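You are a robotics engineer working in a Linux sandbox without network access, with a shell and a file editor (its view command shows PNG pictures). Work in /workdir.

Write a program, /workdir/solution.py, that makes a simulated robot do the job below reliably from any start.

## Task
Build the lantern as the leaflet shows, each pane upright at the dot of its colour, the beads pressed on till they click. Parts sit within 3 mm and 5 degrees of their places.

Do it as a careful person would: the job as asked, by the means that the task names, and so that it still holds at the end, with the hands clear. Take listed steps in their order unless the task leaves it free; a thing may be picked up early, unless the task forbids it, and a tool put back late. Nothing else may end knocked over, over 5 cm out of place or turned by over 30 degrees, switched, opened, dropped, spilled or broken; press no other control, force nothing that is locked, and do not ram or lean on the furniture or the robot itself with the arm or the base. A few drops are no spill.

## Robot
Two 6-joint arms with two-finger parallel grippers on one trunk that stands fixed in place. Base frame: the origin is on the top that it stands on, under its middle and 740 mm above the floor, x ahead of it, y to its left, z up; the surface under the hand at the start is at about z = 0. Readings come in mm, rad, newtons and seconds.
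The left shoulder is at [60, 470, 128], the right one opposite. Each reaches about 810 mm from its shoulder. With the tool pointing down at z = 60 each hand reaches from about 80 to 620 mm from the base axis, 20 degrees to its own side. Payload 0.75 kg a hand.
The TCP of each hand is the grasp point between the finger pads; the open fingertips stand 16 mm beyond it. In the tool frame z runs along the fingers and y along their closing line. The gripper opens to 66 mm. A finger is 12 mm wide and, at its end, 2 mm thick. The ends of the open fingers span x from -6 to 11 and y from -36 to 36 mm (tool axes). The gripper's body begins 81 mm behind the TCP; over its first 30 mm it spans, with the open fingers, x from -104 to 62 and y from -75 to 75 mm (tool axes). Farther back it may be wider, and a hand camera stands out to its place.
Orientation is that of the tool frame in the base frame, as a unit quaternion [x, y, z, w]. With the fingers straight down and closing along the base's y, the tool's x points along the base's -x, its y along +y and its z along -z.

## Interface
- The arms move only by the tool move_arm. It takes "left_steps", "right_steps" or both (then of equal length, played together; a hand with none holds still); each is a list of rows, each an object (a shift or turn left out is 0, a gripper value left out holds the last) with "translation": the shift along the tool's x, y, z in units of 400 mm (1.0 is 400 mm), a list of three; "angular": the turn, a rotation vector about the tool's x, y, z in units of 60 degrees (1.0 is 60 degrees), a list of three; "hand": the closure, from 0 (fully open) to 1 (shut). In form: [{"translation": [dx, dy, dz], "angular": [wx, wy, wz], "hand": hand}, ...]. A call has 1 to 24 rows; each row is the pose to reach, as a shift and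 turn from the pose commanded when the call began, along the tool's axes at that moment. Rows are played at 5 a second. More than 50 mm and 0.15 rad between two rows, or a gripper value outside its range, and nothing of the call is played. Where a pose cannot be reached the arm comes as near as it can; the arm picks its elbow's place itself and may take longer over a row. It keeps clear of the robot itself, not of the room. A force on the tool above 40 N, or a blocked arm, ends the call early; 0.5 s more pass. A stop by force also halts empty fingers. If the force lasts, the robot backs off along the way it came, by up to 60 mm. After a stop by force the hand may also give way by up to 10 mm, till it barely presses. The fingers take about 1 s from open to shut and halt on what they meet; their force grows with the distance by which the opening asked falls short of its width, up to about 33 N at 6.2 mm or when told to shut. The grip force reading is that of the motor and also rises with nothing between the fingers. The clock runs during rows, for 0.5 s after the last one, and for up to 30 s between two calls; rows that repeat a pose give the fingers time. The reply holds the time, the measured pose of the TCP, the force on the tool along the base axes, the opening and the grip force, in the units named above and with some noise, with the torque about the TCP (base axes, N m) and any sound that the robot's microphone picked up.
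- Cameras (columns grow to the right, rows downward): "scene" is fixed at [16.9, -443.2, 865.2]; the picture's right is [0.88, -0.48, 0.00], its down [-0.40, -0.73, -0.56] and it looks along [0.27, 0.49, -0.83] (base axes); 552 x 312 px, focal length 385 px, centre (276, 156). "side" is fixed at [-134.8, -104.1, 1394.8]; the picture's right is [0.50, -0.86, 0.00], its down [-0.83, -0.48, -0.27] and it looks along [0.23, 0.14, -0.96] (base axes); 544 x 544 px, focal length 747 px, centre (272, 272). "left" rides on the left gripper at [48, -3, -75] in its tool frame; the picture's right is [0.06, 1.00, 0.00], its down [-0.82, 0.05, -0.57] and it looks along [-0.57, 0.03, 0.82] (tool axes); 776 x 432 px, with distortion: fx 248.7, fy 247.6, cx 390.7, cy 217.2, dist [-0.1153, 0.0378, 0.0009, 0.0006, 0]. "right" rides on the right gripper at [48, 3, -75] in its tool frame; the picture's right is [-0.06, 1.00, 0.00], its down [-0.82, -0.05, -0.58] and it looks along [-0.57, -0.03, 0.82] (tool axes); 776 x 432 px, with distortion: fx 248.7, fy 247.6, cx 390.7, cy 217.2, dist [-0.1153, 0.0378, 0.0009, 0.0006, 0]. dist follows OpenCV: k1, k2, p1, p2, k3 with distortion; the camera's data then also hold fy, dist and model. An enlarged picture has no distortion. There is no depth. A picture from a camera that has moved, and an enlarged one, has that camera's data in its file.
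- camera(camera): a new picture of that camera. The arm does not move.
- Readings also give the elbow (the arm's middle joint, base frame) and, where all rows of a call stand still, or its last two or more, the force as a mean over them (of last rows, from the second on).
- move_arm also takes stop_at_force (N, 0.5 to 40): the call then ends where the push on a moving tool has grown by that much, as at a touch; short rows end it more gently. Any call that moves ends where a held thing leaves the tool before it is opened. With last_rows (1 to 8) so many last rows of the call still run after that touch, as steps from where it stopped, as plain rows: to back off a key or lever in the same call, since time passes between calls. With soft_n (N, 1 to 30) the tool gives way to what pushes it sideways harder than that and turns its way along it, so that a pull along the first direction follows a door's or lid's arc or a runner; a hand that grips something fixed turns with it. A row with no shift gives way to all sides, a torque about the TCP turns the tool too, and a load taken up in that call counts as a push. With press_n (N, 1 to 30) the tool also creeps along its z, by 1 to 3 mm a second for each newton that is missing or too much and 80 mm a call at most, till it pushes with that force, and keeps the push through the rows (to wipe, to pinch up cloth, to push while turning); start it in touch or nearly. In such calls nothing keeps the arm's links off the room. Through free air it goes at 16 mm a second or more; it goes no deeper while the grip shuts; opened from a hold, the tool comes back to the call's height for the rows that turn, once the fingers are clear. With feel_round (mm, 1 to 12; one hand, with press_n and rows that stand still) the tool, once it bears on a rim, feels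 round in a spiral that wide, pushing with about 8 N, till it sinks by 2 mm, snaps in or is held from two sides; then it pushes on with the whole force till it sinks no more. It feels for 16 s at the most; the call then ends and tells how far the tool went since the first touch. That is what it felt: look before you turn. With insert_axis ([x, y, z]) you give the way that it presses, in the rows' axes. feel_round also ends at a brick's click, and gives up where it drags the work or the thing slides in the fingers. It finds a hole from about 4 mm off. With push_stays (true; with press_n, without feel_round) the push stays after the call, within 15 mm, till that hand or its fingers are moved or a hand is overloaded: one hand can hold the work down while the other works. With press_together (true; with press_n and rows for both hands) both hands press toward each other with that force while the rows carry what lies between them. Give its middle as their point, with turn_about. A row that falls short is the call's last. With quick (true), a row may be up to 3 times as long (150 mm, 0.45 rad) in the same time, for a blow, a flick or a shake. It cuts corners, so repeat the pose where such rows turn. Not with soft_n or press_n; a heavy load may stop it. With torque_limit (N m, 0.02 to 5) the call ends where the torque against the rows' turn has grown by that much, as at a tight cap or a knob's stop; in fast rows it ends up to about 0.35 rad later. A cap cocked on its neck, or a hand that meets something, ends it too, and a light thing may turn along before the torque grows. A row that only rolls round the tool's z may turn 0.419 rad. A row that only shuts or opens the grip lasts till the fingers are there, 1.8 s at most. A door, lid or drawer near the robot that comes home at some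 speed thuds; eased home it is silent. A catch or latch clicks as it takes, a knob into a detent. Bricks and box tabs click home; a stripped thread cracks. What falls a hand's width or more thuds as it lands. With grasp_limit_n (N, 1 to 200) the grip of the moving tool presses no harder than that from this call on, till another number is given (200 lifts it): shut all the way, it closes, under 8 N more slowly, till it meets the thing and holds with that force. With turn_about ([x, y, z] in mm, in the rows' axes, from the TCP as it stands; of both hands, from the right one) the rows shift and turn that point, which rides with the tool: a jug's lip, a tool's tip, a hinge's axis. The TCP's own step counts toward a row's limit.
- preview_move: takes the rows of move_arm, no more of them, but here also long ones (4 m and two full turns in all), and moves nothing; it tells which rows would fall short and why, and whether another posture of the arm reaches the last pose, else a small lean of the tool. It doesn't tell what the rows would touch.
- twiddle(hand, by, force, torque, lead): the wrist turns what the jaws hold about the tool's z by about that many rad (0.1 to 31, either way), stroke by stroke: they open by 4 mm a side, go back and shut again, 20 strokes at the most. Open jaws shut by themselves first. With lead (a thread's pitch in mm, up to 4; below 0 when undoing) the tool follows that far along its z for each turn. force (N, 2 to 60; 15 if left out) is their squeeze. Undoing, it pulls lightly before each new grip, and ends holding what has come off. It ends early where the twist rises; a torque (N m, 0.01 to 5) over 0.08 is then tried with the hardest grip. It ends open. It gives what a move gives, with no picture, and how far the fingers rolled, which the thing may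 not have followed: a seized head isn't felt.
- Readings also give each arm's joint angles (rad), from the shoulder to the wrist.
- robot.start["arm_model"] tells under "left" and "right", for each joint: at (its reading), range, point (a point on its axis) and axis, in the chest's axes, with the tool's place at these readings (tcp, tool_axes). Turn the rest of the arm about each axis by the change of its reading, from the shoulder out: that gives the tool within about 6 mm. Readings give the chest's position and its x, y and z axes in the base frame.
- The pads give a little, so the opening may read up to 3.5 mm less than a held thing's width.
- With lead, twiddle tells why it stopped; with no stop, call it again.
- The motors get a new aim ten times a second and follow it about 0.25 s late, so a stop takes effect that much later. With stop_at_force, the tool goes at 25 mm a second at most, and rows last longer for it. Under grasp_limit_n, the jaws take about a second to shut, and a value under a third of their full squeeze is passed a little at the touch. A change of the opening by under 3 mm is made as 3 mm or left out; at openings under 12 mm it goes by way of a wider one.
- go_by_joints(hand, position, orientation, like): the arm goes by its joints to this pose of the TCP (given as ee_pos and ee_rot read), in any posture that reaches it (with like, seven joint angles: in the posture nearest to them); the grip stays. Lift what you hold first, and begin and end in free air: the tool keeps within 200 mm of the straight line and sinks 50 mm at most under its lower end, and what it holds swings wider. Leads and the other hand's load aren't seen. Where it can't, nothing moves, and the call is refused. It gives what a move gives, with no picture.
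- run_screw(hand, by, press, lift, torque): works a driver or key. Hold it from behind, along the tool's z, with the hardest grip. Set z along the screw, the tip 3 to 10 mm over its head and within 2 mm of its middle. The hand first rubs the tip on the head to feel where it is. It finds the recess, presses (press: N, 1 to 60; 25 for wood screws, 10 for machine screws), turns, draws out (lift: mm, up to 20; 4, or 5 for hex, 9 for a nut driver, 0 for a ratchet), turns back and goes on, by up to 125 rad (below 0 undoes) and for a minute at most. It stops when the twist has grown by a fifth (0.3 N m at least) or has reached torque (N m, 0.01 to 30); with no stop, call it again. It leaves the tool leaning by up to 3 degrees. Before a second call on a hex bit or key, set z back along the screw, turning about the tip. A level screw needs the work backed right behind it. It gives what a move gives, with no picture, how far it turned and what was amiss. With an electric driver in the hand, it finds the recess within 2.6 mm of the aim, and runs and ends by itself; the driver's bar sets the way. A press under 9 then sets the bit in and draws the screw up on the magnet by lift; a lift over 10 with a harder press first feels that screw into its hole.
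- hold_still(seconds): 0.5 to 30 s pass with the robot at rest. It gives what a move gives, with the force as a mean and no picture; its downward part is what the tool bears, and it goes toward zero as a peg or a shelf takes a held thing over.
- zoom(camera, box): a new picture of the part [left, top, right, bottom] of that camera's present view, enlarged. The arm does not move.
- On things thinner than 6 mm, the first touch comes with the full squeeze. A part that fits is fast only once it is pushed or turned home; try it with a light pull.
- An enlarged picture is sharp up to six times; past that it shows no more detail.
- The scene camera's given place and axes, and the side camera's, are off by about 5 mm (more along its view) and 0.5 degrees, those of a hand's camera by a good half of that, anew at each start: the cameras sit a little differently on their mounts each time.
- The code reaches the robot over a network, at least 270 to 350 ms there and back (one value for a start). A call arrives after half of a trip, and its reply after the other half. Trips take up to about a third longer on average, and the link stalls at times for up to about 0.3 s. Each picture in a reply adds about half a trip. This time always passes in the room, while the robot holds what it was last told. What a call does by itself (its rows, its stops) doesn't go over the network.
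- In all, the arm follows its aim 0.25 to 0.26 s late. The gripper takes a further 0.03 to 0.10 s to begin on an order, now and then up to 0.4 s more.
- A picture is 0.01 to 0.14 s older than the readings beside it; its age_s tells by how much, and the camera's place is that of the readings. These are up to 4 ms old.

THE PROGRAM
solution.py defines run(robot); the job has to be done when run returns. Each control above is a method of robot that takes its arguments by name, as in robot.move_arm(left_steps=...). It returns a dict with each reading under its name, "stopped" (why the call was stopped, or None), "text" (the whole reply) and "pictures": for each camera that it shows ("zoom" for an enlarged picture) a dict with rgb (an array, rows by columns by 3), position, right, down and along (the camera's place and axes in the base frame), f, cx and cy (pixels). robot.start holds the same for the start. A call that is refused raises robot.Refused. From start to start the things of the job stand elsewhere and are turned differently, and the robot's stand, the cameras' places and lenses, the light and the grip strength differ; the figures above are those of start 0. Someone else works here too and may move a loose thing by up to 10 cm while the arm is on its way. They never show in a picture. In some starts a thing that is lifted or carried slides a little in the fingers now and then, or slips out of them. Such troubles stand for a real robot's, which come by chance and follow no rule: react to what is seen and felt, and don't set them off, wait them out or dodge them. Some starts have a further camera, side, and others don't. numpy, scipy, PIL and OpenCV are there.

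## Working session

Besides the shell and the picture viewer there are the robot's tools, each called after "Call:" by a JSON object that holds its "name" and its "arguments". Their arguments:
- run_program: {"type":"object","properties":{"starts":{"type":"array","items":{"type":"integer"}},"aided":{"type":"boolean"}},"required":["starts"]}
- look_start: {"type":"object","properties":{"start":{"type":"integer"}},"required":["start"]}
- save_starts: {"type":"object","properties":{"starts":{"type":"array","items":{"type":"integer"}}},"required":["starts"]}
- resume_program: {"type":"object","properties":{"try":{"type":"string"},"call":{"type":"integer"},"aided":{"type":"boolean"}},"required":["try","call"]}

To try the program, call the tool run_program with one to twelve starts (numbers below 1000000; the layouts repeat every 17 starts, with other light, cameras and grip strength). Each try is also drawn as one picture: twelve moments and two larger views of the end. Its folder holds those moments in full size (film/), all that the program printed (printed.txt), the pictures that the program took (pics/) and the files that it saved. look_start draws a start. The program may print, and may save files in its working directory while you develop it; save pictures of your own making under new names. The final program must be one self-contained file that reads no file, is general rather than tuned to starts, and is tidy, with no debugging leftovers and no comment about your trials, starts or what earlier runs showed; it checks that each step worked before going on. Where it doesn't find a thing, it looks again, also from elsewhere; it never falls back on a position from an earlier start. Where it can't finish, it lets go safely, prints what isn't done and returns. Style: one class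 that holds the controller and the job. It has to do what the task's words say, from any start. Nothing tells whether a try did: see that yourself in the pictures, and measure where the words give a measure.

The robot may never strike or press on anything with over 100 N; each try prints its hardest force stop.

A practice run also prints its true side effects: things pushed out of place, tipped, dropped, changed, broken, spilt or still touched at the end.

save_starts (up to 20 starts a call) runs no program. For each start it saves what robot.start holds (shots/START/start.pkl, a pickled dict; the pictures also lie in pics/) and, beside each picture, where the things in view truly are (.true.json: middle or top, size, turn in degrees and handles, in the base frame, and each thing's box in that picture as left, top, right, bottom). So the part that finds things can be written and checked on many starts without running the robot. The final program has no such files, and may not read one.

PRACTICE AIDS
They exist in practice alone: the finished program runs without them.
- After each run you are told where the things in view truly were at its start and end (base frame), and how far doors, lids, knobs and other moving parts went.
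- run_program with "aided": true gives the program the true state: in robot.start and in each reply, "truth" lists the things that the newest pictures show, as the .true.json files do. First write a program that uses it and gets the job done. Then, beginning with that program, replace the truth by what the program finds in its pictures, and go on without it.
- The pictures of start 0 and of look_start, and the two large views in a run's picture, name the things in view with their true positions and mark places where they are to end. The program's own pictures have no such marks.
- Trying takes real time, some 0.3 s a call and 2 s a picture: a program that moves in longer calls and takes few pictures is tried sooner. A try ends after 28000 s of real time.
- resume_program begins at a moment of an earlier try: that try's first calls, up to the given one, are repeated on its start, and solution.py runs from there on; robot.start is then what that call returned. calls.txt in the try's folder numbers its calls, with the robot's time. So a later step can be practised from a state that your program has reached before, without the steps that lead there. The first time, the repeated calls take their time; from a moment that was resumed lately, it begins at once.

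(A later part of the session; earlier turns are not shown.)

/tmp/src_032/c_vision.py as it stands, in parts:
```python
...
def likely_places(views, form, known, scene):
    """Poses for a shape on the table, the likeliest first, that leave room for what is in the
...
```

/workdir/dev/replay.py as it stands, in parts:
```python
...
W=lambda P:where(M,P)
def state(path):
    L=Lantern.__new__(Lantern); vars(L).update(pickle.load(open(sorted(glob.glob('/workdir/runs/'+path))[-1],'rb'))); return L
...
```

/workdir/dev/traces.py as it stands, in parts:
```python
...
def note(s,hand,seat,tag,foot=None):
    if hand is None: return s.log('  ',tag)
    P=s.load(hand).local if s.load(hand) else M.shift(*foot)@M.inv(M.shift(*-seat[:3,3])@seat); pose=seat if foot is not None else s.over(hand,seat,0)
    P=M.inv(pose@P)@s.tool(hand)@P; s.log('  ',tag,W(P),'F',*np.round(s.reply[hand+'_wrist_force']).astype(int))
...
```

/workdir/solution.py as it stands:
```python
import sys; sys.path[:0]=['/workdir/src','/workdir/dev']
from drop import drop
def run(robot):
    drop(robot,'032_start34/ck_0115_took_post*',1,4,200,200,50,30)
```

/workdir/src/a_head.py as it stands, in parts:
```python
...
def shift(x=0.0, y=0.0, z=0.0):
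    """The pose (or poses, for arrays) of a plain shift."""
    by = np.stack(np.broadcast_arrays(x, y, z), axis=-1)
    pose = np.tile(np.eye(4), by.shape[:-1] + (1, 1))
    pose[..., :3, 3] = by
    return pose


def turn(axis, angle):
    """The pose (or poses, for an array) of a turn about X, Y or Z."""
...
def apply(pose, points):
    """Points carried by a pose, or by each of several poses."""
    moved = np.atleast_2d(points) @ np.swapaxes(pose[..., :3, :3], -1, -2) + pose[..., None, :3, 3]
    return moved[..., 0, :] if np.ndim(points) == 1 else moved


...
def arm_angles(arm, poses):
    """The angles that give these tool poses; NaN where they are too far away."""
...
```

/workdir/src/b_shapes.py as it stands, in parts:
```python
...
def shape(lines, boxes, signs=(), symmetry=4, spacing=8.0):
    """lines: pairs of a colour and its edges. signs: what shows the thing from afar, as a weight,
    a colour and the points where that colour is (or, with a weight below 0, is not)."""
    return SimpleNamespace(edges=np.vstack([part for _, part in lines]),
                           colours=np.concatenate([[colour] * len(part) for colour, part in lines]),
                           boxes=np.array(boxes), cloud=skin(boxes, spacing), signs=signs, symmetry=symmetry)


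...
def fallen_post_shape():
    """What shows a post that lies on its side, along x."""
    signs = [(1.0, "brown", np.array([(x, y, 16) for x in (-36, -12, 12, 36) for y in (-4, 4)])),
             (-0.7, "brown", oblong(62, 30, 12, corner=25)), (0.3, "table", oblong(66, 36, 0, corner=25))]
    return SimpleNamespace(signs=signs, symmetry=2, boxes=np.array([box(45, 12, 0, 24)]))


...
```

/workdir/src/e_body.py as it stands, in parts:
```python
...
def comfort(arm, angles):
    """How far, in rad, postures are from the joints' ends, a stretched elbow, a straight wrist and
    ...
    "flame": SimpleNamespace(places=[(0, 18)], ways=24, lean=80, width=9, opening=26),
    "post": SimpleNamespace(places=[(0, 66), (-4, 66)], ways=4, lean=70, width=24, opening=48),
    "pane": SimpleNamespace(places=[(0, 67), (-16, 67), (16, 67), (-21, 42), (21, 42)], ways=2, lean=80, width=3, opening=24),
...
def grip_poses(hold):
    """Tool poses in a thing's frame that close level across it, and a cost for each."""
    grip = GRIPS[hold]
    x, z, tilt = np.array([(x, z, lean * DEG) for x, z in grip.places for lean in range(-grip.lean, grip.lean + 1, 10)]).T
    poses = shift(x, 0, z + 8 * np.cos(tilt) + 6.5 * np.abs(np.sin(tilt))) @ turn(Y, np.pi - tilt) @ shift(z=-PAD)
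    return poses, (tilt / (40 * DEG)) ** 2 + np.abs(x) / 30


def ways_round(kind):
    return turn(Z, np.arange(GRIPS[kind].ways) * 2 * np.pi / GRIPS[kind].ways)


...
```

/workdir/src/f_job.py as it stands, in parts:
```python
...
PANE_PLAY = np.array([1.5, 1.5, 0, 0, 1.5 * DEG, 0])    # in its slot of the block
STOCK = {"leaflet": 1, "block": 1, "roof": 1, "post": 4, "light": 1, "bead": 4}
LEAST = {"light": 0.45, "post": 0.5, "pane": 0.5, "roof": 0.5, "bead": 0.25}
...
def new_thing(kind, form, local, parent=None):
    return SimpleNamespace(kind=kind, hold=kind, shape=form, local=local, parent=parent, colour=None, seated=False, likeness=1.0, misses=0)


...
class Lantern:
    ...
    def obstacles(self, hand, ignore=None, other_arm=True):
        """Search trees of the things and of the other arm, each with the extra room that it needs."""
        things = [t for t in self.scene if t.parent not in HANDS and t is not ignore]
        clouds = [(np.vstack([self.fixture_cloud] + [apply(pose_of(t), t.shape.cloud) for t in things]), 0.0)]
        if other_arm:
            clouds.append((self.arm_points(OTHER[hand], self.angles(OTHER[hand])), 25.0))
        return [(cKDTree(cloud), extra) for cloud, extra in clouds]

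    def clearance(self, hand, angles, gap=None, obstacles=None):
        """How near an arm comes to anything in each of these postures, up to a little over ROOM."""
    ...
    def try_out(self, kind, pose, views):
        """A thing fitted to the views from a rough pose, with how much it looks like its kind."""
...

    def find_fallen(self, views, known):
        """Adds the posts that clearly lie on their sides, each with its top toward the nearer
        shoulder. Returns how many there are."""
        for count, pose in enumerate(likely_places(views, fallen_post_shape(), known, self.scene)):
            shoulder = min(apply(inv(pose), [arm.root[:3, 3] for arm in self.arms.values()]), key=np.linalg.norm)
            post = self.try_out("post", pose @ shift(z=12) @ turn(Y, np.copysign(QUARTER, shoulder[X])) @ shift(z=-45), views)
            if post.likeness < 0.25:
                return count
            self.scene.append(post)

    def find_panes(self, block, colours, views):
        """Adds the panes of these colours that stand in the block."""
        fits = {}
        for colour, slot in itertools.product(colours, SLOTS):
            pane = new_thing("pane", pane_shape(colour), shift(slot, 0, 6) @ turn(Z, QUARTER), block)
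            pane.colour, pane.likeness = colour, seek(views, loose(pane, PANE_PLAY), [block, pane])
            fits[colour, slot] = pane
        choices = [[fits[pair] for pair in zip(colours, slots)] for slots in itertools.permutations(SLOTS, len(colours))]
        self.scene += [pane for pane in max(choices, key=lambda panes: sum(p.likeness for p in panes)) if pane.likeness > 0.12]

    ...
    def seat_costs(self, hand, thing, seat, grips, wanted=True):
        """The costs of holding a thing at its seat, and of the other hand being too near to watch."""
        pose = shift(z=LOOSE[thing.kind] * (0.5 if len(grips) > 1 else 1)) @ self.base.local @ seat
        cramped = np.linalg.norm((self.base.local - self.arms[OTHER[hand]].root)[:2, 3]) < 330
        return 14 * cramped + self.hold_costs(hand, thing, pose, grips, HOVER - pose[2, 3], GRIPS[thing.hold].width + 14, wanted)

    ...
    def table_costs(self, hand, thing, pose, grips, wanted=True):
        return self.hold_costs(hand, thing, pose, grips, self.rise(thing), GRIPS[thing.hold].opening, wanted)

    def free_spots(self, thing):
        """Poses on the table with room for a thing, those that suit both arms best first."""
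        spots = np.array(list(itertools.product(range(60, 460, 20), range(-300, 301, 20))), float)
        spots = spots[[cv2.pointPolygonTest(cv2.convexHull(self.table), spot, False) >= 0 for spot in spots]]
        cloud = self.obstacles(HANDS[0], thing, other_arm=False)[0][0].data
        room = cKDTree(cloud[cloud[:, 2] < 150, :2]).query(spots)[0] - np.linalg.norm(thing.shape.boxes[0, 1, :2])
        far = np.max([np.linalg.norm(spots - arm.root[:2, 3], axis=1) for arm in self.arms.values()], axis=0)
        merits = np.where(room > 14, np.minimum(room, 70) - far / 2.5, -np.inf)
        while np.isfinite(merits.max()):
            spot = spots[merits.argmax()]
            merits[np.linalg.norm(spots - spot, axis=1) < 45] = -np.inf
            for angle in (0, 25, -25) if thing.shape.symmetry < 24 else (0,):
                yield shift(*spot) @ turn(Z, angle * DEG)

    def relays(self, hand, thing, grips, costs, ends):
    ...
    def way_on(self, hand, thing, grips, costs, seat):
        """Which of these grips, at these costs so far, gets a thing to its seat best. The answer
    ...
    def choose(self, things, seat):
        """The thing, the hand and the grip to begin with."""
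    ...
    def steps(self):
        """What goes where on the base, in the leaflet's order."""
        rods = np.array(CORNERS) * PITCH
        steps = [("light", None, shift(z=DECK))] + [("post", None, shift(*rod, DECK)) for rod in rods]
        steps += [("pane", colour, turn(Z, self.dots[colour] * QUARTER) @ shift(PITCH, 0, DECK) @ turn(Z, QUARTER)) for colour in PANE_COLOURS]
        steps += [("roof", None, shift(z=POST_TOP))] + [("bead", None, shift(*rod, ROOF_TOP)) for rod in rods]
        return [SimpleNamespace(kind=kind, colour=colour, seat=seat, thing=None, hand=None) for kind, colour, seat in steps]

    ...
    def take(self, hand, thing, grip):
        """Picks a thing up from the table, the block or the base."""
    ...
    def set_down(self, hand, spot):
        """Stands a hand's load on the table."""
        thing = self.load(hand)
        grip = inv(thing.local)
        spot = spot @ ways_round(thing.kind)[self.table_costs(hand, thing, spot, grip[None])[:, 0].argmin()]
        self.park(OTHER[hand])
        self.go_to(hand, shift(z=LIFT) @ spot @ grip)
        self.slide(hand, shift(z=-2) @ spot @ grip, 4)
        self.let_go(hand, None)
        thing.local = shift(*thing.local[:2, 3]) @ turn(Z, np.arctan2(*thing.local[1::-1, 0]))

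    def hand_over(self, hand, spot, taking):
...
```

```bash
cd /workdir && sed -i 's/places=\[(0, 66), (-4, 66)\]/places=[(0, 66), (-4, 66), (4, 66)]/' src/e_body.py && grep -n '"post": Simple' src/e_body.py && cat dev/drop.py && cat dev/wrap.py && ls runs | tail -30
```

```text
101:    "post": SimpleNamespace(places=[(0, 66), (-4, 66), (4, 66)], ways=4, lean=70, width=24, opening=48),
import sys,glob; sys.path[:0]=['/workdir/src','/workdir/dev']
import f_job as M, wrap as Wr
from f_job import *
def drop(robot,ck,first,count,x,y,z,tilt):
    L=Wr.make(M)(robot,glob.glob('/workdir/runs/'+ck)[0]); L.reply=robot.start
    hand=next(h for h in HANDS if L.load(h)); thing=L.load(hand)
    poses=shift(x,y,z)@turn(Z,np.arange(12)*30*DEG)@turn(Y,tilt*DEG)@inv(thing.local)
    a=arm_angles(L.arms[hand],poses); L.travel(hand,a[comfort(L.arms[hand],a).argmax()]); L.set_gap(hand,50)
    for step in L.steps()[first:first+count]: L.do(step)
    for h in HANDS: L.park(h)
"""Development wrapper: logs, overlays, checkpoints."""
import sys,os,pickle,time,traceback,glob; sys.path[:0]=['/workdir/dev','/workdir']
import numpy as np, cv2
np.set_printoptions(precision=2,suppress=True,linewidth=200)
cv2.setNumThreads(1)
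class Spy:
    def __init__(s,robot,log): s.r=robot; s.n=0; s.start=robot.start; s.Refused=robot.Refused; s.log=log; s.truth=robot.start.get('truth'); s.t=robot.start.get('time',0)
    def __getattr__(s,name):
        def f(**k):
            s.n+=1
            try: r=getattr(s.r,name)(**k)
            except s.Refused as e: s.log('REFUSED',name,e); raise
            s.t=r.get('time',s.t); s.last=r
            if r.get('truth'): s.truth=r['truth']
            extra=[l for l in r['text'].split('\n') if l and not l.startswith(('time','left_','right_','chest','left joints','right joints','stops so far'))]
            if (name not in('zoom','camera') or 'heard' in r['text']) and (extra or r['stopped']): s.log('  NOTE',name,r['stopped'],extra)
            return r
        return f
def make(M):
    class Dev(M.Lantern):
        def __init__(s,robot,state=None):
            s.logf=open('log.txt','w'); spy=Spy(robot,s.log); s.npic=0; s.t0=time.time()
            if state: vars(s).update(pickle.load(open(state,'rb'))); s.robot=spy; spy.n=s.calls; s.troubles=(RuntimeError,robot.Refused)
            else: M.Lantern.__init__(s,spy)
        def log(s,*a): print(f'[{s.robot.n} {s.robot.t:.0f}s]',*a,file=s.logf,flush=True)
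        def save(s,tag):
            s.calls=s.robot.n; pickle.dump({k:v for k,v in vars(s).items() if k not in('robot','logf','t0','troubles')},open(f'ck_{s.calls:04d}_{tag}.pkl','wb')); s.log('CHECKPOINT',tag,f'real {time.time()-s.t0:.0f} cpu {time.process_time():.0f}')
        def draw(s,views,tag,things=None):
            for v in views:
                im=np.clip(v.rgb/v.balance*120,0,255).astype(np.uint8)[...,::-1].copy()
                for t in things or s.scene:
                    l=M.outline(v,t,s.scene+[x for x in things or [] if not any(x is y for y in s.scene)],250)
                    for (x,y),o in zip(l.pixels,l.outer): cv2.circle(im,(int(x),int(y)),1 if o else 0,(0,255,0) if o else (255,0,255),-1)
                s.npic+=1; cv2.putText(im,f'{s.npic} c{s.robot.n} {tag}',(4,18),0,.6,(0,255,255),2); cv2.imwrite(f'v{s.npic:03d}_{tag}.jpg',im)
    def trace(name,show=lambda s,a,r:'',before=None):
        if not hasattr(M.Lantern,name): return
        f=getattr(M.Lantern,name)
        def g(s,*a,**k):
            if before: before(s,a)
            try: r=f(s,*a,**k)
            except Exception as e:
                if not getattr(e,'seen',0): e.seen=1; s.log('RAISE in',name,repr(e))
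                raise
            x=show(s,a,r)
            if x is not None: s.log(name,x)
            return r
        setattr(Dev,name,g)
    import importlib.util
    exec(open('/workdir/dev/traces.py').read(),dict(M=M,trace=trace,np=np,Dev=Dev,pickle=pickle))
    return Dev
def where(M,P): v=M.untwist(P); return f'({v[0]:.1f} {v[1]:.1f} {v[2]:.1f}|{np.degrees(v[3]):.1f} {np.degrees(v[4]):.1f} {np.degrees(v[5]):.1f})'
026_start13
026_start16
026_start2
026_start4
026_start5
026_start7
027_start9
028_start9
029_start9
030_start9
031_start14
031_start17
031_start19
031_start20
031_start21
031_start22
031_start25
031_start26
031_start28
031_start33
032_start23
032_start24
032_start27
032_start29
032_start34
032_start37
032_start38
032_start50
034_start34
035_start34
```

Call:
{"name": "resume_program", "arguments": {"try": "032_start34", "call": 115}}

```text
start 34: the program crashed; ended at 788 s after 253 calls; force stops 0; side effects: none; picture: runs/036_start34/film.png
truly, at the start (base frame, mm): lantern base middle [320.0, 52.0, 62.0], turned 156.0 degrees; battery tea light middle [261.0, 355.0, 18.0], turned 102.0 degrees; grooved post middle [165.0, 96.0, 45.0], turned -75.0 degrees; grooved post middle [85.0, 229.0, 45.0], turned 174.0 degrees; grooved post middle [268.0, 280.0, 45.0], turned 59.0 degrees; grooved post middle [344.0, 208.0, 45.0], turned -125.0 degrees; lantern pane middle [238.0, -161.0, 51.0], turned -5.0 degrees; lantern pane middle [228.0, -263.0, 51.0], turned -5.0 degrees; lantern pane middle [242.0, -114.0, 51.0], turned -5.0 degrees; lantern pane middle [233.0, -214.0, 51.0], turned -5.0 degrees; lantern roof middle [357.0, 515.0, 21.0], turned 36.0 degrees; cap bead middle [140.0, 6.0, 9.0], turned -158.0 degrees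; cap bead middle [86.0, -159.0, 9.0], turned -105.0 degrees; cap bead middle [124.0, -33.0, 9.0], turned -102.0 degrees; cap bead middle [193.0, -39.0, 9.0], turned -4.0 degrees; slotted block middle [235.0, -187.0, 11.0], turned -95.0 degrees
truly, at the end (base frame, mm): lantern base middle [319.0, 53.0, 62.0], turned 155.0 degrees; battery tea light middle [319.0, 54.0, 38.0], turned -70.0 degrees; grooved post middle [340.0, -2.0, 65.0], turned 155.0 degrees; grooved post middle [241.0, 142.0, 12.0], turned 25.0 degrees; grooved post middle [298.0, 109.0, 65.0], turned 65.0 degrees; grooved post middle [264.0, 33.0, 65.0], turned -24.0 degrees; lantern pane middle [238.0, -161.0, 51.0], turned -5.0 degrees; lantern pane middle [228.0, -263.0, 51.0], turned -5.0 degrees; lantern pane middle [242.0, -114.0, 51.0], turned -5.0 degrees; lantern pane middle [233.0, -214.0, 51.0], turned -5.0 degrees; lantern roof middle [357.0, 515.0, 21.0], turned 36.0 degrees; cap bead middle [140.0, 6.0, 9.0], turned -158.0 degrees; cap bead middle [86.0, -159.0, 9.0], turned -105.0 degrees; cap bead middle [124.0, -33.0, 9.0], turned -102.0 degrees; cap bead middle [193.0, -39.0, 9.0], turned -4.0 degrees; slotted block middle [235.0, -187.0, 11.0], turned -95.0 degrees
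Looking again, as the post has left the fingers.
Looking again, as no hand can bring a post to its place.
Looking again, as no hand can bring a post to its place.
Looking again, as no hand can bring a post to its place.
Looking again, as no hand can bring a post to its place.
Looking again, as no hand can bring a post to its place.
Looking again, as no hand can bring a post to its place.
Traceback (most recent call last):
  File "solution.py", line 4, in run
    drop(robot,'032_start34/ck_0115_took_post*',1,4,200,200,50,30)
    ~~~~^^^^^^^^^^^^^^^^^^^^^^^^^^^^^^^^^^^^^^^^^^^^^^^^^^^^^^^^^^
  File "/workdir/dev/drop.py", line 9, in drop
    for step in L.steps()[first:first+count]: L.do(step)
                                              ~~~~^^^^^^
  File "/workdir/dev/wrap.py", line 40, in g
    try: r=f(s,*a,**k)
           ~^^^^^^^^^^
  File "/workdir/src/f_job.py", line 993, in do
    self.advance(step)
    ~~~~~~~~~~~~^^^^^^
  File "/workdir/dev/wrap.py", line 40, in g
    try: r=f(s,*a,**k)
           ~^^^^^^^^^^
  File "/workdir/src/f_job.py", line 960, in advance
    hand = next((hand for hand in HANDS if self.load(hand)), None) or self.fetch(step)
                                                                      ~~~~~~~~~~^^^^^^
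  File "/workdir/src/f_job.py", line 954, in fetch
    thing, hand, grip = self.choose(spare, step.seat)
                        ~~~~~~~~~~~^^^^^^^^^^^^^^^^^^
  File "/workdir/dev/wrap.py", line 40, in g
    try: r=f(s,*a,**k)
           ~^^^^^^^^^^
  File "/workdir/src/f_job.py", line 636, in choose
    raise RuntimeError(f"no hand can bring a {things[0].kind} to its place")
RuntimeError: no hand can bring a post to its place
```

```bash
cd /workdir && cat dev/noway.py && cat dev/replay.py && ls runs/036_start34 | grep ck_
```

```text
import sys,os; sys.path.insert(0,'/workdir/dev')
from dry import *
class D(Dry):
    def travel(s,hand,goal,gap=None):
        try: Dry.travel(s,hand,goal,gap)
        except RuntimeError as e:
            if 'free way' in str(e):
                print([f.name for f in traceback.extract_stack()][-5:],hand,[(t.kind,t.colour,pose_of(t,s.tools())[:3,3].round()) for t in s.scene if t.kind in('block','leaflet','base','pane')])
                for goal in (s.drives[hand].goal,goal):
                    P=tool_pose(s.arms[hand],goal); print(P[:3,3],P[:3,2],goal)
                    pts=s.arm_points(hand,goal[None])[0]
                    for tree,_ in s.obstacles(hand):
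                        d,i=tree.query(pts); k=d.argmin(); print(k,pts[k],tree.data[i[k]],d[k],apply(inv(P),pts[k]))
                    for far in (0,30,60,130,220):
                        a=arm_angles(s.arms[hand],np.array([shift(z=far)@P,P@shift(z=-far)])); print(far,comfort(s.arms[hand],a),s.clearance(hand,np.nan_to_num(a)))
                    a=goal+np.array([(0,r,0,0,0,0) for r in (.15,.3,.5)]); print(comfort(s.arms[hand],a),s.clearance(hand,a))
                os._exit(0)
            raise
L=D(int(sys.argv[1])); L.build()
import sys,pickle,glob,time; sys.path[:0]=['/workdir/src','/workdir/dev','/workdir']
import f_job as M
from f_job import *
from mont import mont
from wrap import where
np.set_printoptions(precision=2,suppress=True,linewidth=200)
W=lambda P:where(M,P)
def state(path):
    L=Lantern.__new__(Lantern); vars(L).update(pickle.load(open(sorted(glob.glob('/workdir/runs/'+path))[-1],'rb'))); return L
def bgr(v,k=120): return np.clip((v.rgb/v.balance if hasattr(v,'rgb') else v.image)*k,0,255).astype(np.uint8)[...,::-1].copy()
def draw(v,things,scene=None,k=120):
    im=bgr(v,k)
    for t in things:
        l=outline(v,t,scene or things,300)
        for (x,y),o in zip(l.pixels,l.outer): cv2.circle(im,(int(x),int(y)),1 if o else 0,(0,255,0) if o else (255,0,255),-1)
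    return im
import json,os
def pic(run,n):
    z=[int(l.split()[0]) for l in open(f'/workdir/runs/{run}/calls.txt') if l.strip().endswith('zoom')]
    n=sorted(int(f.split('_')[0]) for f in os.listdir(f'/workdir/runs/{run}/pics') if f.endswith('zoom.json'))[z.index(n)]
    p=json.load(open(f'/workdir/runs/{run}/pics/{n:03d}_zoom.json')); p['rgb']=cv2.imread(f'/workdir/runs/{run}/pics/{n:03d}_zoom.png')[...,::-1].copy(); return p
def shot(L,run,n,cam,angles=None):
    p=pic(run,n); a={h:arm_angles(L.nominal[h],L.reading(h)) for h in HANDS}; a.update(angles or {})
    a[cam]=arm_angles(L.nominal[cam],camera_pose(p)@inv(L.nominal[cam].camera))
    return SimpleNamespace(camera=cam,picture=p,gaps={h:L.gap(h) for h in HANDS},angles=a)
ck_0118_trouble.pkl
ck_0135_recovered.pkl
ck_0143_took_post.pkl
ck_0150_lined.pkl
ck_0179_fit_post.pkl
ck_0189_took_post.pkl
ck_0196_lined.pkl
ck_0224_fit_post.pkl
ck_0234_took_post.pkl
ck_0241_lined.pkl
ck_0273_fit_post.pkl
ck_0273_trouble.pkl
ck_0291_recovered.pkl
ck_0291_trouble.pkl
ck_0306_recovered.pkl
ck_0306_trouble.pkl
ck_0323_recovered.pkl
ck_0323_trouble.pkl
ck_0338_recovered.pkl
ck_0338_trouble.pkl
ck_0353_recovered.pkl
ck_0353_trouble.pkl
ck_0368_recovered.pkl
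```

```bash
cd /workdir && cat > dev/fallen.py <<'EOF'
from replay import *
L=state('036_start34/ck_0291_recovered*')
post=[t for t in L.scene if t.kind=='post' and not t.seated]
for p in post: print(W(p.local),p.likeness)
p=post[0]
step=[s for s in L.steps() if s.kind=='post' and not any(t.seated and t.kind=='post' and np.linalg.norm((t.local-s.seat)[:2,3])<5 for t in L.scene)][0]
print(W(L.base.local),W(step.seat))
grips,extras=grip_poses('post')
names=[(x,l) for x,z in GRIPS['post'].places for l in range(-70,71,10)]
for h in HANDS:
    e=L.seat_costs(h,p,step.seat,grips).min(axis=0)
    print('seat',h,[(n,round(c,1)) for n,c in zip(names,e) if np.isfinite(c)])
P0=p.local
for flip in (0,1):
    p.local=P0@(shift(z=90)@turn(X,np.pi) if flip else np.eye(4))
    for h in HANDS:
        c=L.table_costs(h,p,p.local,grips)
        print(flip,h,[(w,names[g],round(c[w,g],1)) for w,g in zip(*np.nonzero(np.isfinite(c)))])
        tools=p.local@ways_round('post')[:,None]@grips
        a=arm_angles(L.arms[h],tools); sp=comfort(L.arms[h],a)
        ob=L.obstacles(h,p,other_arm=False)
        for w,g in zip(*np.nonzero((sp>0)&(tools[...,2,2]<-0.7))):
            print('   ',w,names[g],round(sp[w,g],2),L.clearance(h,a[w,g][None],48,ob).round(1))
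EOF
cd dev && python3 fallen.py
```

```text
(256.2 102.3 12.0|-87.5 55.4 87.5) 0.665407153607224
(315.6 55.0 0.0|0.0 0.0 66.0) (42.0 -42.0 20.0|0.0 0.0 0.0)
seat left [((0, -60), np.float64(2.4)), ((0, -50), np.float64(1.6)), ((0, -40), np.float64(1.3)), ((0, -30), np.float64(1.3)), ((0, -20), np.float64(1.2)), ((0, -10), np.float64(1.2)), ((0, 0), np.float64(1.6)), ((0, 10), np.float64(2.7)), ((-4, -60), np.float64(2.4)), ((-4, -50), np.float64(1.6)), ((-4, -40), np.float64(1.3)), ((-4, -30), np.float64(1.3)), ((-4, -20), np.float64(1.2)), ((-4, -10), np.float64(1.3)), ((-4, 0), np.float64(1.6)), ((-4, 10), np.float64(2.7)), ((4, -60), np.float64(2.5)), ((4, -50), np.float64(1.6)), ((4, -40), np.float64(1.4)), ((4, -30), np.float64(1.3)), ((4, -20), np.float64(1.2)), ((4, -10), np.float64(1.2)), ((4, 0), np.float64(1.6)), ((4, 10), np.float64(2.7))]
seat right [((0, -50), np.float64(1.9)), ((0, -40), np.float64(1.6)), ((0, -30), np.float64(2.7)), ((0, 30), np.float64(2.5)), ((-4, -50), np.float64(2.1)), ((-4, -40), np.float64(1.7)), ((-4, -30), np.float64(2.9)), ((-4, 30), np.float64(2.3)), ((4, -50), np.float64(2.0)), ((4, -40), np.float64(1.6)), ((4, -30), np.float64(2.6)), ((4, 30), np.float64(2.6))]
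0 left [(np.int64(2), (0, -70), np.float64(6.1)), (np.int64(2), (4, -70), np.float64(1.9))]
    0 (0, 70) 0.03 [2.3]
    0 (-4, 70) 0.03 [6.3]
    0 (4, 70) 0.03 [-1.7]
    2 (0, -70) 0.19 [2.3]
    2 (-4, -70) 0.18 [-1.7]
    2 (4, -70) 0.2 [6.3]
0 right []
1 left []
    0 (0, 50) 0.17 [0.]
    0 (0, 60) 0.13 [0.]
    0 (0, 70) 0.09 [0.]
    0 (-4, 50) 0.17 [0.]
    0 (-4, 60) 0.13 [0.]
    0 (-4, 70) 0.09 [0.]
    0 (4, 50) 0.17 [-2.3]
    0 (4, 60) 0.13 [-2.2]
    0 (4, 70) 0.09 [-1.7]
1 right []
    0 (0, 50) 0.14 [0.]
    0 (0, 60) 0.13 [0.]
    0 (0, 70) 0.14 [0.]
    0 (-4, 50) 0.14 [0.]
    0 (-4, 60) 0.13 [0.]
    0 (-4, 70) 0.15 [0.]
    0 (4, 50) 0.14 [-2.3]
    0 (4, 60) 0.13 [-2.2]
    0 (4, 70) 0.14 [-1.7]
    2 (0, -60) 0.0 [0.]
    2 (0, -50) 0.05 [0.]
    2 (-4, -60) 0.0 [-2.2]
    2 (-4, -50) 0.05 [-2.3]
    2 (4, -60) 0.0 [0.]
    2 (4, -50) 0.05 [0.]
```

```bash
cd /workdir && grep -n -B12 -A10 "left the fingers\|TROUBLE\|trouble" runs/032_start23/log.txt | cut -c1-220 | head -70; grep -l "left the\|slip" runs/*/log.txt runs/*/printed.txt | head -30
```

```text
281-[535 1113s]    sink -1.5 0 (-1.3 0.4 1.0|0.1 0.4 -0.1) F -1 -1 8
282-[538 1118s] insert True
283-[540 1118s] measure True part (-0.3 0.1 0.1|-0.1 0.4 -0.2) base (-0.1 -0.3 0.0|0.0 0.0 0.1) wr  S90 ba60/299 pa80/190 pa22/76 pa78/159 pa90/170 po79/138 po57/75 po79/137 po78/128 li46/118 [2.7, 0.7, -0.4, 0.8]
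284-[540 1118s]    check [ 0.11  0.05 -0.2 ] 0.4 False
285-[540 1118s] check True
286-[540 1118s] CHECKPOINT fit_pane real 1095 cpu 50
287-[540 1118s] choose roof left at (365.3 591.5 0.0|0.0 0.0 23.2) tilt 10
288-[545 1135s] locate roof True gain 0.72 ro91/138 (366.7 593.7 0.7|0.0 0.0 23.2)
289-[550 1143s] close_on gap 33.0 force 28.8 (-2.4 0.0 26.7|121.9 122.6 10.7)
290-[551 1145s] CHECKPOINT took_roof real 1111 cpu 50
291-[552 1150s]   NOTE move_arm stopped in row 12 (left hand): the held thing left the tool; the commanded pose is now the measured one ['stopped in row 12 (left hand): the held thing left the tool; the commanded pose is
292-[552 1150s] RAISE in travel RuntimeError('the left arm was stopped on its way')
293:[552 1150s] CHECKPOINT trouble real 1114 cpu 50
294-[570 1187s] follow_base (352.3 185.4 0.0|0.0 0.0 75.8)
295-[570 1187s] find leaflet 0.31@534,132
296-[570 1187s] find block 0.74@362,-171
297-[570 1187s] find_panes 
298-[570 1187s] find roof 0.53@447,500
299-[570 1187s] find bead 0.38@222,83 0.41@153,111 0.39@170,40 0.35@295,-1
300-[570 1187s] take_stock True
301-[570 1187s] CHECKPOINT recovered real 1141 cpu 55
302-[570 1187s] choose roof left at (446.6 499.5 0.0|0.0 0.0 74.6) tilt 10
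303-[573 1196s] locate roof True gain 0.73 ro96/249 (445.8 500.2 -0.0|0.0 0.0 74.7)
runs/026_start2/log.txt
runs/032_start23/log.txt
runs/034_start34/log.txt
runs/035_start34/log.txt
runs/036_start34/log.txt
runs/034_start34/printed.txt
runs/035_start34/printed.txt
runs/036_start34/printed.txt
```

```bash
cd /workdir && grep -n -B6 -A6 "left the" runs/026_start2/log.txt | cut -c1-260 | head -40; sed -n 291p runs/032_start23/log.txt; ls runs | wc -l; for r in runs/02[2-6]_* runs/03[12]_*; do echo -n "$(basename $r):$(grep -c 'took_' $r/log.txt 2>/dev/null) "; done
```

```text
440-[914 1899s] measure True part (-2.1 -0.4 1.7|-0.1 -0.9 0.1) base (-3.5 1.8 0.0|0.0 0.0 -3.6) ba42/242 pa90/80 po92/98 po91/57 po93/260 pa0/23 ro95/487 be45/187 be45/119 be4/150 be56/123 [4.6, -1.5, -0.6, 4.1]
441-[914 1899s] CHECKPOINT lined real 1960 cpu 97
442-[917 1903s] measure True part (0.2 0.0 -0.2|-0.0 -0.0 -0.0) base (-0.0 -0.3 0.0|0.0 0.0 -0.1) ba10/20 po96/26 po97/118 ro95/349 be34/145 be68/104 be1/102 be46/79 [4.8, -1.5, -0.5, 4.1]
443-[918 1907s]    poise 2.3 (-1.1 1.5 7.1|0.4 0.1 -0.3) F 4 -2 3
444-[919 1909s]    poise 0.8 (0.4 0.2 9.0|-0.0 -0.2 0.2) F 4 -4 3
445-[920 1912s]    poise 0.7 (-0.0 0.7 9.7|0.0 0.0 0.1) F 5 -3 3
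446:[921 1914s]   NOTE move_arm stopped in row 5 (left hand): the held thing left the tool; the commanded pose is now the measured one ['heard: thud', 'stopped in row 5 (left hand): the held thing left the tool; the commanded pose is now the measured one']
447-[921 1914s]    sink 0.5 0 (0.4 2.6 2.0|0.1 0.3 -0.3) F -1 0 3
448-[923 1914s] measure False part (0.0 0.0 0.0|0.0 0.0 -0.0) base (0.0 0.0 0.0|0.0 0.0 0.0) pa66/6 po96/26 po98/117 ro96/354 be20/117 be0/60 be1/155 be43/44 [4.8, -1.5, -0.5, 4.1]
449-[924 1918s] insert False
450-[933 1940s] measure False part (0.0 0.0 0.0|0.0 0.0 -0.0) base (0.0 0.0 0.0|0.0 0.0 0.0) ba50/227 pa80/78 po90/91 po90/54 po91/146 pa0/19 ro92/483 be65/169 be0/57 be7/163 be60/141 [4.8, -1.5, -0.5, 4.1]
451-[933 1940s] measure False part (0.0 0.0 0.0|0.0 0.0 -0.0) base (0.0 0.0 0.0|0.0 0.0 0.0) ba51/229 pa67/78 po92/91 po90/54 po92/146 pa0/18 ro90/470 be64/170 be5/156 be6/163 be61/119 [4.8, -1.5, -0.5, 4.1]
452-[933 1940s] RAISE in line_up RuntimeError("the bead or the base isn't where it should be")
[552 1150s]   NOTE move_arm stopped in row 12 (left hand): the held thing left the tool; the commanded pose is now the measured one ['stopped in row 12 (left hand): the held thing left the tool; the commanded pose is now the measured one']
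91
022_start1: 023_start1: 024_start1: 025_start1: 026_start0:4 026_start1:14 026_start13:17 026_start16:16 026_start2:17 026_start4:0 026_start5:14 026_start7:16 031_start14:14 031_start17:15 031_start19:14 031_start20:6 031_start21:15 031_start22:14 031_start25:14 031_start26:14 031_start28:14 031_start33:6 032_start23:15 032_start24:17 032_start27:15 032_start29:14 032_start34:14 032_start37:15 032_start38:0 032_start50:14 
```

```bash
cd /workdir && python3 - <<'EOF'
import re
p='src/f_job.py'; s=open(p).read()
old=s[s.index('    def find_fallen('):s.index('    def find_panes(')]
new='''    def find_fallen(self, views, known):
        """Adds the posts that clearly lie on their sides, each with that end as its top which is
        easier to take. Returns how many there are."""
        grips = grip_poses("post")[0]
        for count, pose in enumerate(likely_places(views, fallen_post_shape(), known, self.scene)):
            post = self.try_out("post", pose @ LYING, views)
            if post.likeness < 0.25:
                return count
            post.rest, post.local = LYING, min(post.local, post.local @ shift(z=90) @ turn(X, np.pi),
                                               key=lambda end: min(self.table_costs(hand, post, end, grips).min() for hand in HANDS))
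            self.scene.append(post)

'''
s=s.replace(old,new)
s=s.replace('''STOCK = {''','''LYING = shift(z=12) @ turn(Y, QUARTER) @ shift(z=-45)   # a post on its side
STOCK = {''',1)
s=s.replace('''    return SimpleNamespace(kind=kind, hold=kind, shape=form, local=local, parent=parent, colour=None, seated=False, likeness=1.0, misses=0)''',
'''    return SimpleNamespace(kind=kind, hold=kind, shape=form, local=local, parent=parent, rest=np.eye(4),
                           colour=None, seated=False, likeness=1.0, misses=0)''')
s=s.replace('''        room = cKDTree(cloud[cloud[:, 2] < 150, :2]).query(spots)[0] - np.linalg.norm(thing.shape.boxes[0, 1, :2])
''','''        radius = np.linalg.norm(apply(thing.rest, thing.shape.cloud)[:, :2], axis=1).max()
        room = cKDTree(cloud[cloud[:, 2] < 150, :2]).query(spots)[0] - radius
        angles = range(0, 360, 60) if thing.rest is LYING else (0, 25, -25) if thing.shape.symmetry < 24 else (0,)
''')
s=s.replace('''            for angle in (0, 25, -25) if thing.shape.symmetry < 24 else (0,):
                yield shift(*spot) @ turn(Z, angle * DEG)
''','''            yield from shift(*spot) @ turn(Z, np.array(angles) * DEG) @ thing.rest
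''')
s=s.replace('''        thing.local = shift(*thing.local[:2, 3]) @ turn(Z, np.arctan2(*thing.local[1::-1, 0]))
''','''        thing.local = shift(*(thing.local - spot)[:2, 3]) @ spot
''')
s=s.replace("if thing.rest is LYING else","if thing.rest[Z, Z] < 0.5 else")
open(p,'w').write(s)
EOF
cat >> dev/fallen.py <<'EOF'
p.local=P0
for t in L.scene: t.rest=np.eye(4)
p.rest=LYING
t0=time.time()
thing,hand,grip=L.choose([p],step.seat); print(hand,W(grip),time.time()-t0)
p.parent=hand; p.local=inv(grip)
way=L.way_on(hand,p,grip[None],np.zeros(1),step.seat); print(way.cost,W(way.spot@inv(LYING)))
EOF
cd dev && python3 fallen.py | tail -3; grep -n "def state\|pickle.load" *.py
```

```text
    2 (4, -60) 0.0 [0.]
    2 (4, -50) 0.05 [0.]
left (-11.5 0.0 77.6|147.4 -0.0 103.2) 0.6899938583374023
cal2.py:17:    st,res=pickle.load(open(f'runs/{run}/cal.pkl','rb'))
cal3.py:4:log=pickle.load(open('runs/005_start8/log.pkl','rb'))
cal4.py:5:    log=pickle.load(open(f'runs/{run}/log.pkl','rb')); h='left'; k=Kin(log[0]['start'],h); q0=None; print(run)
data.py:6:    L=pickle.load(open(f'/workdir/runs/{run}/log.pkl','rb'))
data.py:19:    L=L or load(run); nom,err,bp=pickle.load(open(f'/workdir/runs/{run}/cal.pkl','rb')); V=[]
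evalsight.py:14:        F=Fake.__new__(Fake); F.start=pickle.load(open(f'/workdir/shots/{S}/start.pkl','rb')); L=Lantern(F)
evalstock.py:4:    L=state(f'{run}/ck_*_survey*'); upgrade(L); old=list(L.scene); shots=pickle.load(open(f'/workdir/runs/{run}/shots.pkl','rb')); t0=time.time()
fake.py:7:        s.start=pickle.load(open(f'/workdir/shots/{S}/start.pkl','rb')); s.r={k:v for k,v in s.start.items() if k!='pictures'}; s.T={}; s.rows=0; s.calls=0
meas1.py:6:log=pickle.load(open(P+'log.pkl','rb'))
replay.py:8:def state(path):
replay.py:9:    L=Lantern.__new__(Lantern); vars(L).update(pickle.load(open(sorted(glob.glob('/workdir/runs/'+path))[-1],'rb'))); return L
vis0.py:158:    log=pickle.load(open(P+'log.pkl','rb')); pics={}
wrap.py:23:            if state: vars(s).update(pickle.load(open(state,'rb'))); s.robot=spy; spy.n=s.calls; s.troubles=(RuntimeError,robot.Refused)Traceback (most recent call last):
  File "/workdir/dev/fallen.py", line 30, in <module>
    way=L.way_on(hand,p,grip[None],np.zeros(1),step.seat); print(way.cost,W(way.spot@inv(LYING)))
                                                                            ~~~~~~~~^~~~~~~~~~~
ValueError: matmul: Input operand 0 does not have enough dimensions (has 0, gufunc core with signature (n?,k),(k,m?)->(n?,m?) requires 1)
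```

```bash
cd /workdir/dev && sed -i '$d' fallen.py && cat >> fallen.py <<'EOF'
way=L.way_on(hand,p,grip[None],np.zeros(1),step.seat); print(way)
tool=L.base.local@step.seat@ways_round('post')@grip
print(comfort(L.arms[hand],arm_angles(L.arms[hand],tool)),L.seat_costs(hand,p,step.seat,grip[None]))
EOF
python3 fallen.py | tail -6; cd ..; sed -i 's/L.reply=robot.start$/L.reply=robot.start; [vars(t).setdefault("rest",np.eye(4)) for t in L.scene]/' dev/drop.py; grep -n setdefault dev/drop.py
```

```text
left (-11.5 0.0 77.6|147.4 -0.0 103.2) 0.7030537128448486
namespace(cost=np.float64(3.551703829123065), grip=np.int64(0), spot=None)
[-1.   -1.    0.05 -0.01] [[ inf]
 [ inf]
 [3.55]
 [ inf]]
5:    L=Wr.make(M)(robot,glob.glob('/workdir/runs/'+ck)[0]); L.reply=robot.start; [vars(t).setdefault("rest",np.eye(4)) for t in L.scene]
```

Call:
{"name": "resume_program", "arguments": {"try": "032_start34", "call": 115}}

```text
start 34: the program ran to its end; ended at 635 s after 196 calls; force stops 0; side effects: none; picture: runs/037_start34/film.png
truly, at the start (base frame, mm): lantern base middle [320.0, 52.0, 62.0], turned 156.0 degrees; battery tea light middle [261.0, 355.0, 18.0], turned 102.0 degrees; grooved post middle [165.0, 96.0, 45.0], turned -75.0 degrees; grooved post middle [85.0, 229.0, 45.0], turned 174.0 degrees; grooved post middle [268.0, 280.0, 45.0], turned 59.0 degrees; grooved post middle [344.0, 208.0, 45.0], turned -125.0 degrees; lantern pane middle [238.0, -161.0, 51.0], turned -5.0 degrees; lantern pane middle [228.0, -263.0, 51.0], turned -5.0 degrees; lantern pane middle [242.0, -114.0, 51.0], turned -5.0 degrees; lantern pane middle [233.0, -214.0, 51.0], turned -5.0 degrees; lantern roof middle [357.0, 515.0, 21.0], turned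 36.0 degrees; cap bead middle [140.0, 6.0, 9.0], turned -158.0 degrees; cap bead middle [86.0, -159.0, 9.0], turned -105.0 degrees; cap bead middle [124.0, -33.0, 9.0], turned -102.0 degrees; cap bead middle [193.0, -39.0, 9.0], turned -4.0 degrees; slotted block middle [235.0, -187.0, 11.0], turned -95.0 degrees
truly, at the end (base frame, mm): lantern base middle [319.0, 53.0, 62.0], turned 155.0 degrees; battery tea light middle [319.0, 54.0, 38.0], turned -70.0 degrees; grooved post middle [340.0, -3.0, 65.0], turned 156.0 degrees; grooved post middle [375.0, 74.0, 65.0], turned 155.0 degrees; grooved post middle [298.0, 109.0, 65.0], turned 65.0 degrees; grooved post middle [263.0, 33.0, 65.0], turned -24.0 degrees; lantern pane middle [238.0, -161.0, 51.0], turned -5.0 degrees; lantern pane middle [228.0, -263.0, 51.0], turned -5.0 degrees; lantern pane middle [242.0, -114.0, 51.0], turned -5.0 degrees; lantern pane middle [233.0, -214.0, 51.0], turned -5.0 degrees; lantern roof middle [357.0, 515.0, 21.0], turned 36.0 degrees; cap bead middle [140.0, 6.0, 9.0], turned -158.0 degrees; cap bead middle [86.0, -159.0, 9.0], turned -105.0 degrees; cap bead middle [124.0, -33.0, 9.0], turned -102.0 degrees; cap bead middle [193.0, -39.0, 9.0], turned -4.0 degrees; slotted block middle [235.0, -187.0, 11.0], turned -95.0 degrees
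Looking again, as the post has left the fingers.
```

```bash
cd /workdir && cat > dev/assemble.py <<'EOF'
import ast,re,sys,collections
parts=[]
for n in ('a_head','b_shapes','c_vision','d_calib','e_body','f_job'):
    s=open(f'/workdir/src/{n}.py').read()
    if '#<<<' in s: s=s.split('#<<<\n',1)[1]
    parts.append(s.strip('\n'))
s='\n\n\n'.join(parts)+'\n'
s=''.join(l for l in s.splitlines(True) if 'self.note(' not in l)
open(sys.argv[1] if len(sys.argv)>1 else '/workdir/solution.py','w').write(s)
t=ast.parse(s)
uses=collections.Counter([n.id for n in ast.walk(t) if isinstance(n,ast.Name) and isinstance(n.ctx,ast.Load)]+[n.attr for n in ast.walk(t) if isinstance(n,ast.Attribute) and isinstance(n.ctx,ast.Load)])
defs=[n.name for n in ast.walk(t) if isinstance(n,(ast.FunctionDef,ast.ClassDef))]+[n.id for n in ast.walk(t) if isinstance(n,ast.Name) and isinstance(n.ctx,ast.Store)]+[a.asname or a.name for n in ast.walk(t) if isinstance(n,(ast.Import,ast.ImportFrom)) for a in n.names]
print('unused:',sorted({d for d in defs if not uses[d]}-{'_','run','__init__'}))
for f in ast.walk(t):
    if isinstance(f,ast.FunctionDef):
        loads={n.id for n in ast.walk(f) if isinstance(n,ast.Name) and isinstance(n.ctx,ast.Load)}
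        un=({n.id for n in ast.walk(f) if isinstance(n,ast.Name) and isinstance(n.ctx,ast.Store)}|{a.arg for a in f.args.args})-loads-{'_','self'}
        if un: print(f.name,un)
L=s.splitlines(); print(len(L),'lines;',sum(len(l)>120 for l in L),'over 120;',sum(len(l)>140 for l in L),'over 140; max',max(map(len,L)))
EOF
python3 dev/assemble.py /tmp/sol.py; python3 -c "import black" ; python3 -c "import yapf"; python3 -c "import autopep8"; grep -n '"[a-z]*":' src/b_shapes.py | head -20; for c in white paper cream ivory wood brown orange amber teal robot table; do echo -n "$c:$(grep -c "\"$c\"" /tmp/sol.py) "; done
```

```text
unused: ['score', 'wrap']
likely_places {'score'}
1848 lines; 53 over 120; 5 over 140; max 145
17:    "white": (45, 32, 0.045, 0.24, 0.95, 99.0),
18:    "paper": (45, 45, 0.025, 0.15, 0.85, 99.0),
19:    "cream": (44, 12, 0.10, 0.29, 0.45, 99.0),
20:    "ivory": (45, 25, 0.05, 0.29, 0.45, 99.0),
21:    "wood": (33, 6, 0.30, 0.68, 0.36, 99.0),
22:    "brown": (22, 9, 0.22, 0.66, 0.12, 1.00),
23:    "orange": (19, 9, 0.56, 9.0, 0.45, 99.0),
24:    "amber": (19, 10, 0.50, 9.0, 0.15, 99.0),
25:    "teal": (172, 16, 0.35, 9.0, 0.20, 99.0),
26:    "green": (118, 38, 0.20, 9.0, 0.20, 99.0),
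27:    "blue": (222, 28, 0.22, 9.0, 0.20, 99.0),
28:    "red": (3, 17, 0.40, 9.0, 0.35, 99.0),
29:    "yellow": (42, 9, 0.56, 9.0, 0.40, 99.0),
30:    "robot": (0, 360, 1e-6, 0.32, 0.001, 0.32),
31:    "table": (0, 360, 1e-6, 0.14, 0.30, 2.20),
195:SHAPES = {"base": base_shape, "post": post_shape, "roof": roof_shape, "light": light_shape, "bead": bead_shape,
196:          "block": block_shape, "leaflet": leaflet_shape}
white:4 paper:4 cream:2 ivory:2 wood:8 brown:6 orange:2 amber:2 teal:3 robot:2 table:6 Traceback (most recent call last):
  File "<string>", line 1, in <module>
    import black
ModuleNotFoundError: No module named 'black'
Traceback (most recent call last):
  File "<string>", line 1, in <module>
    import yapf
ModuleNotFoundError: No module named 'yapf'
Traceback (most recent call last):
  File "<string>", line 1, in <module>
    import autopep8
ModuleNotFoundError: No module named 'autopep8'
```

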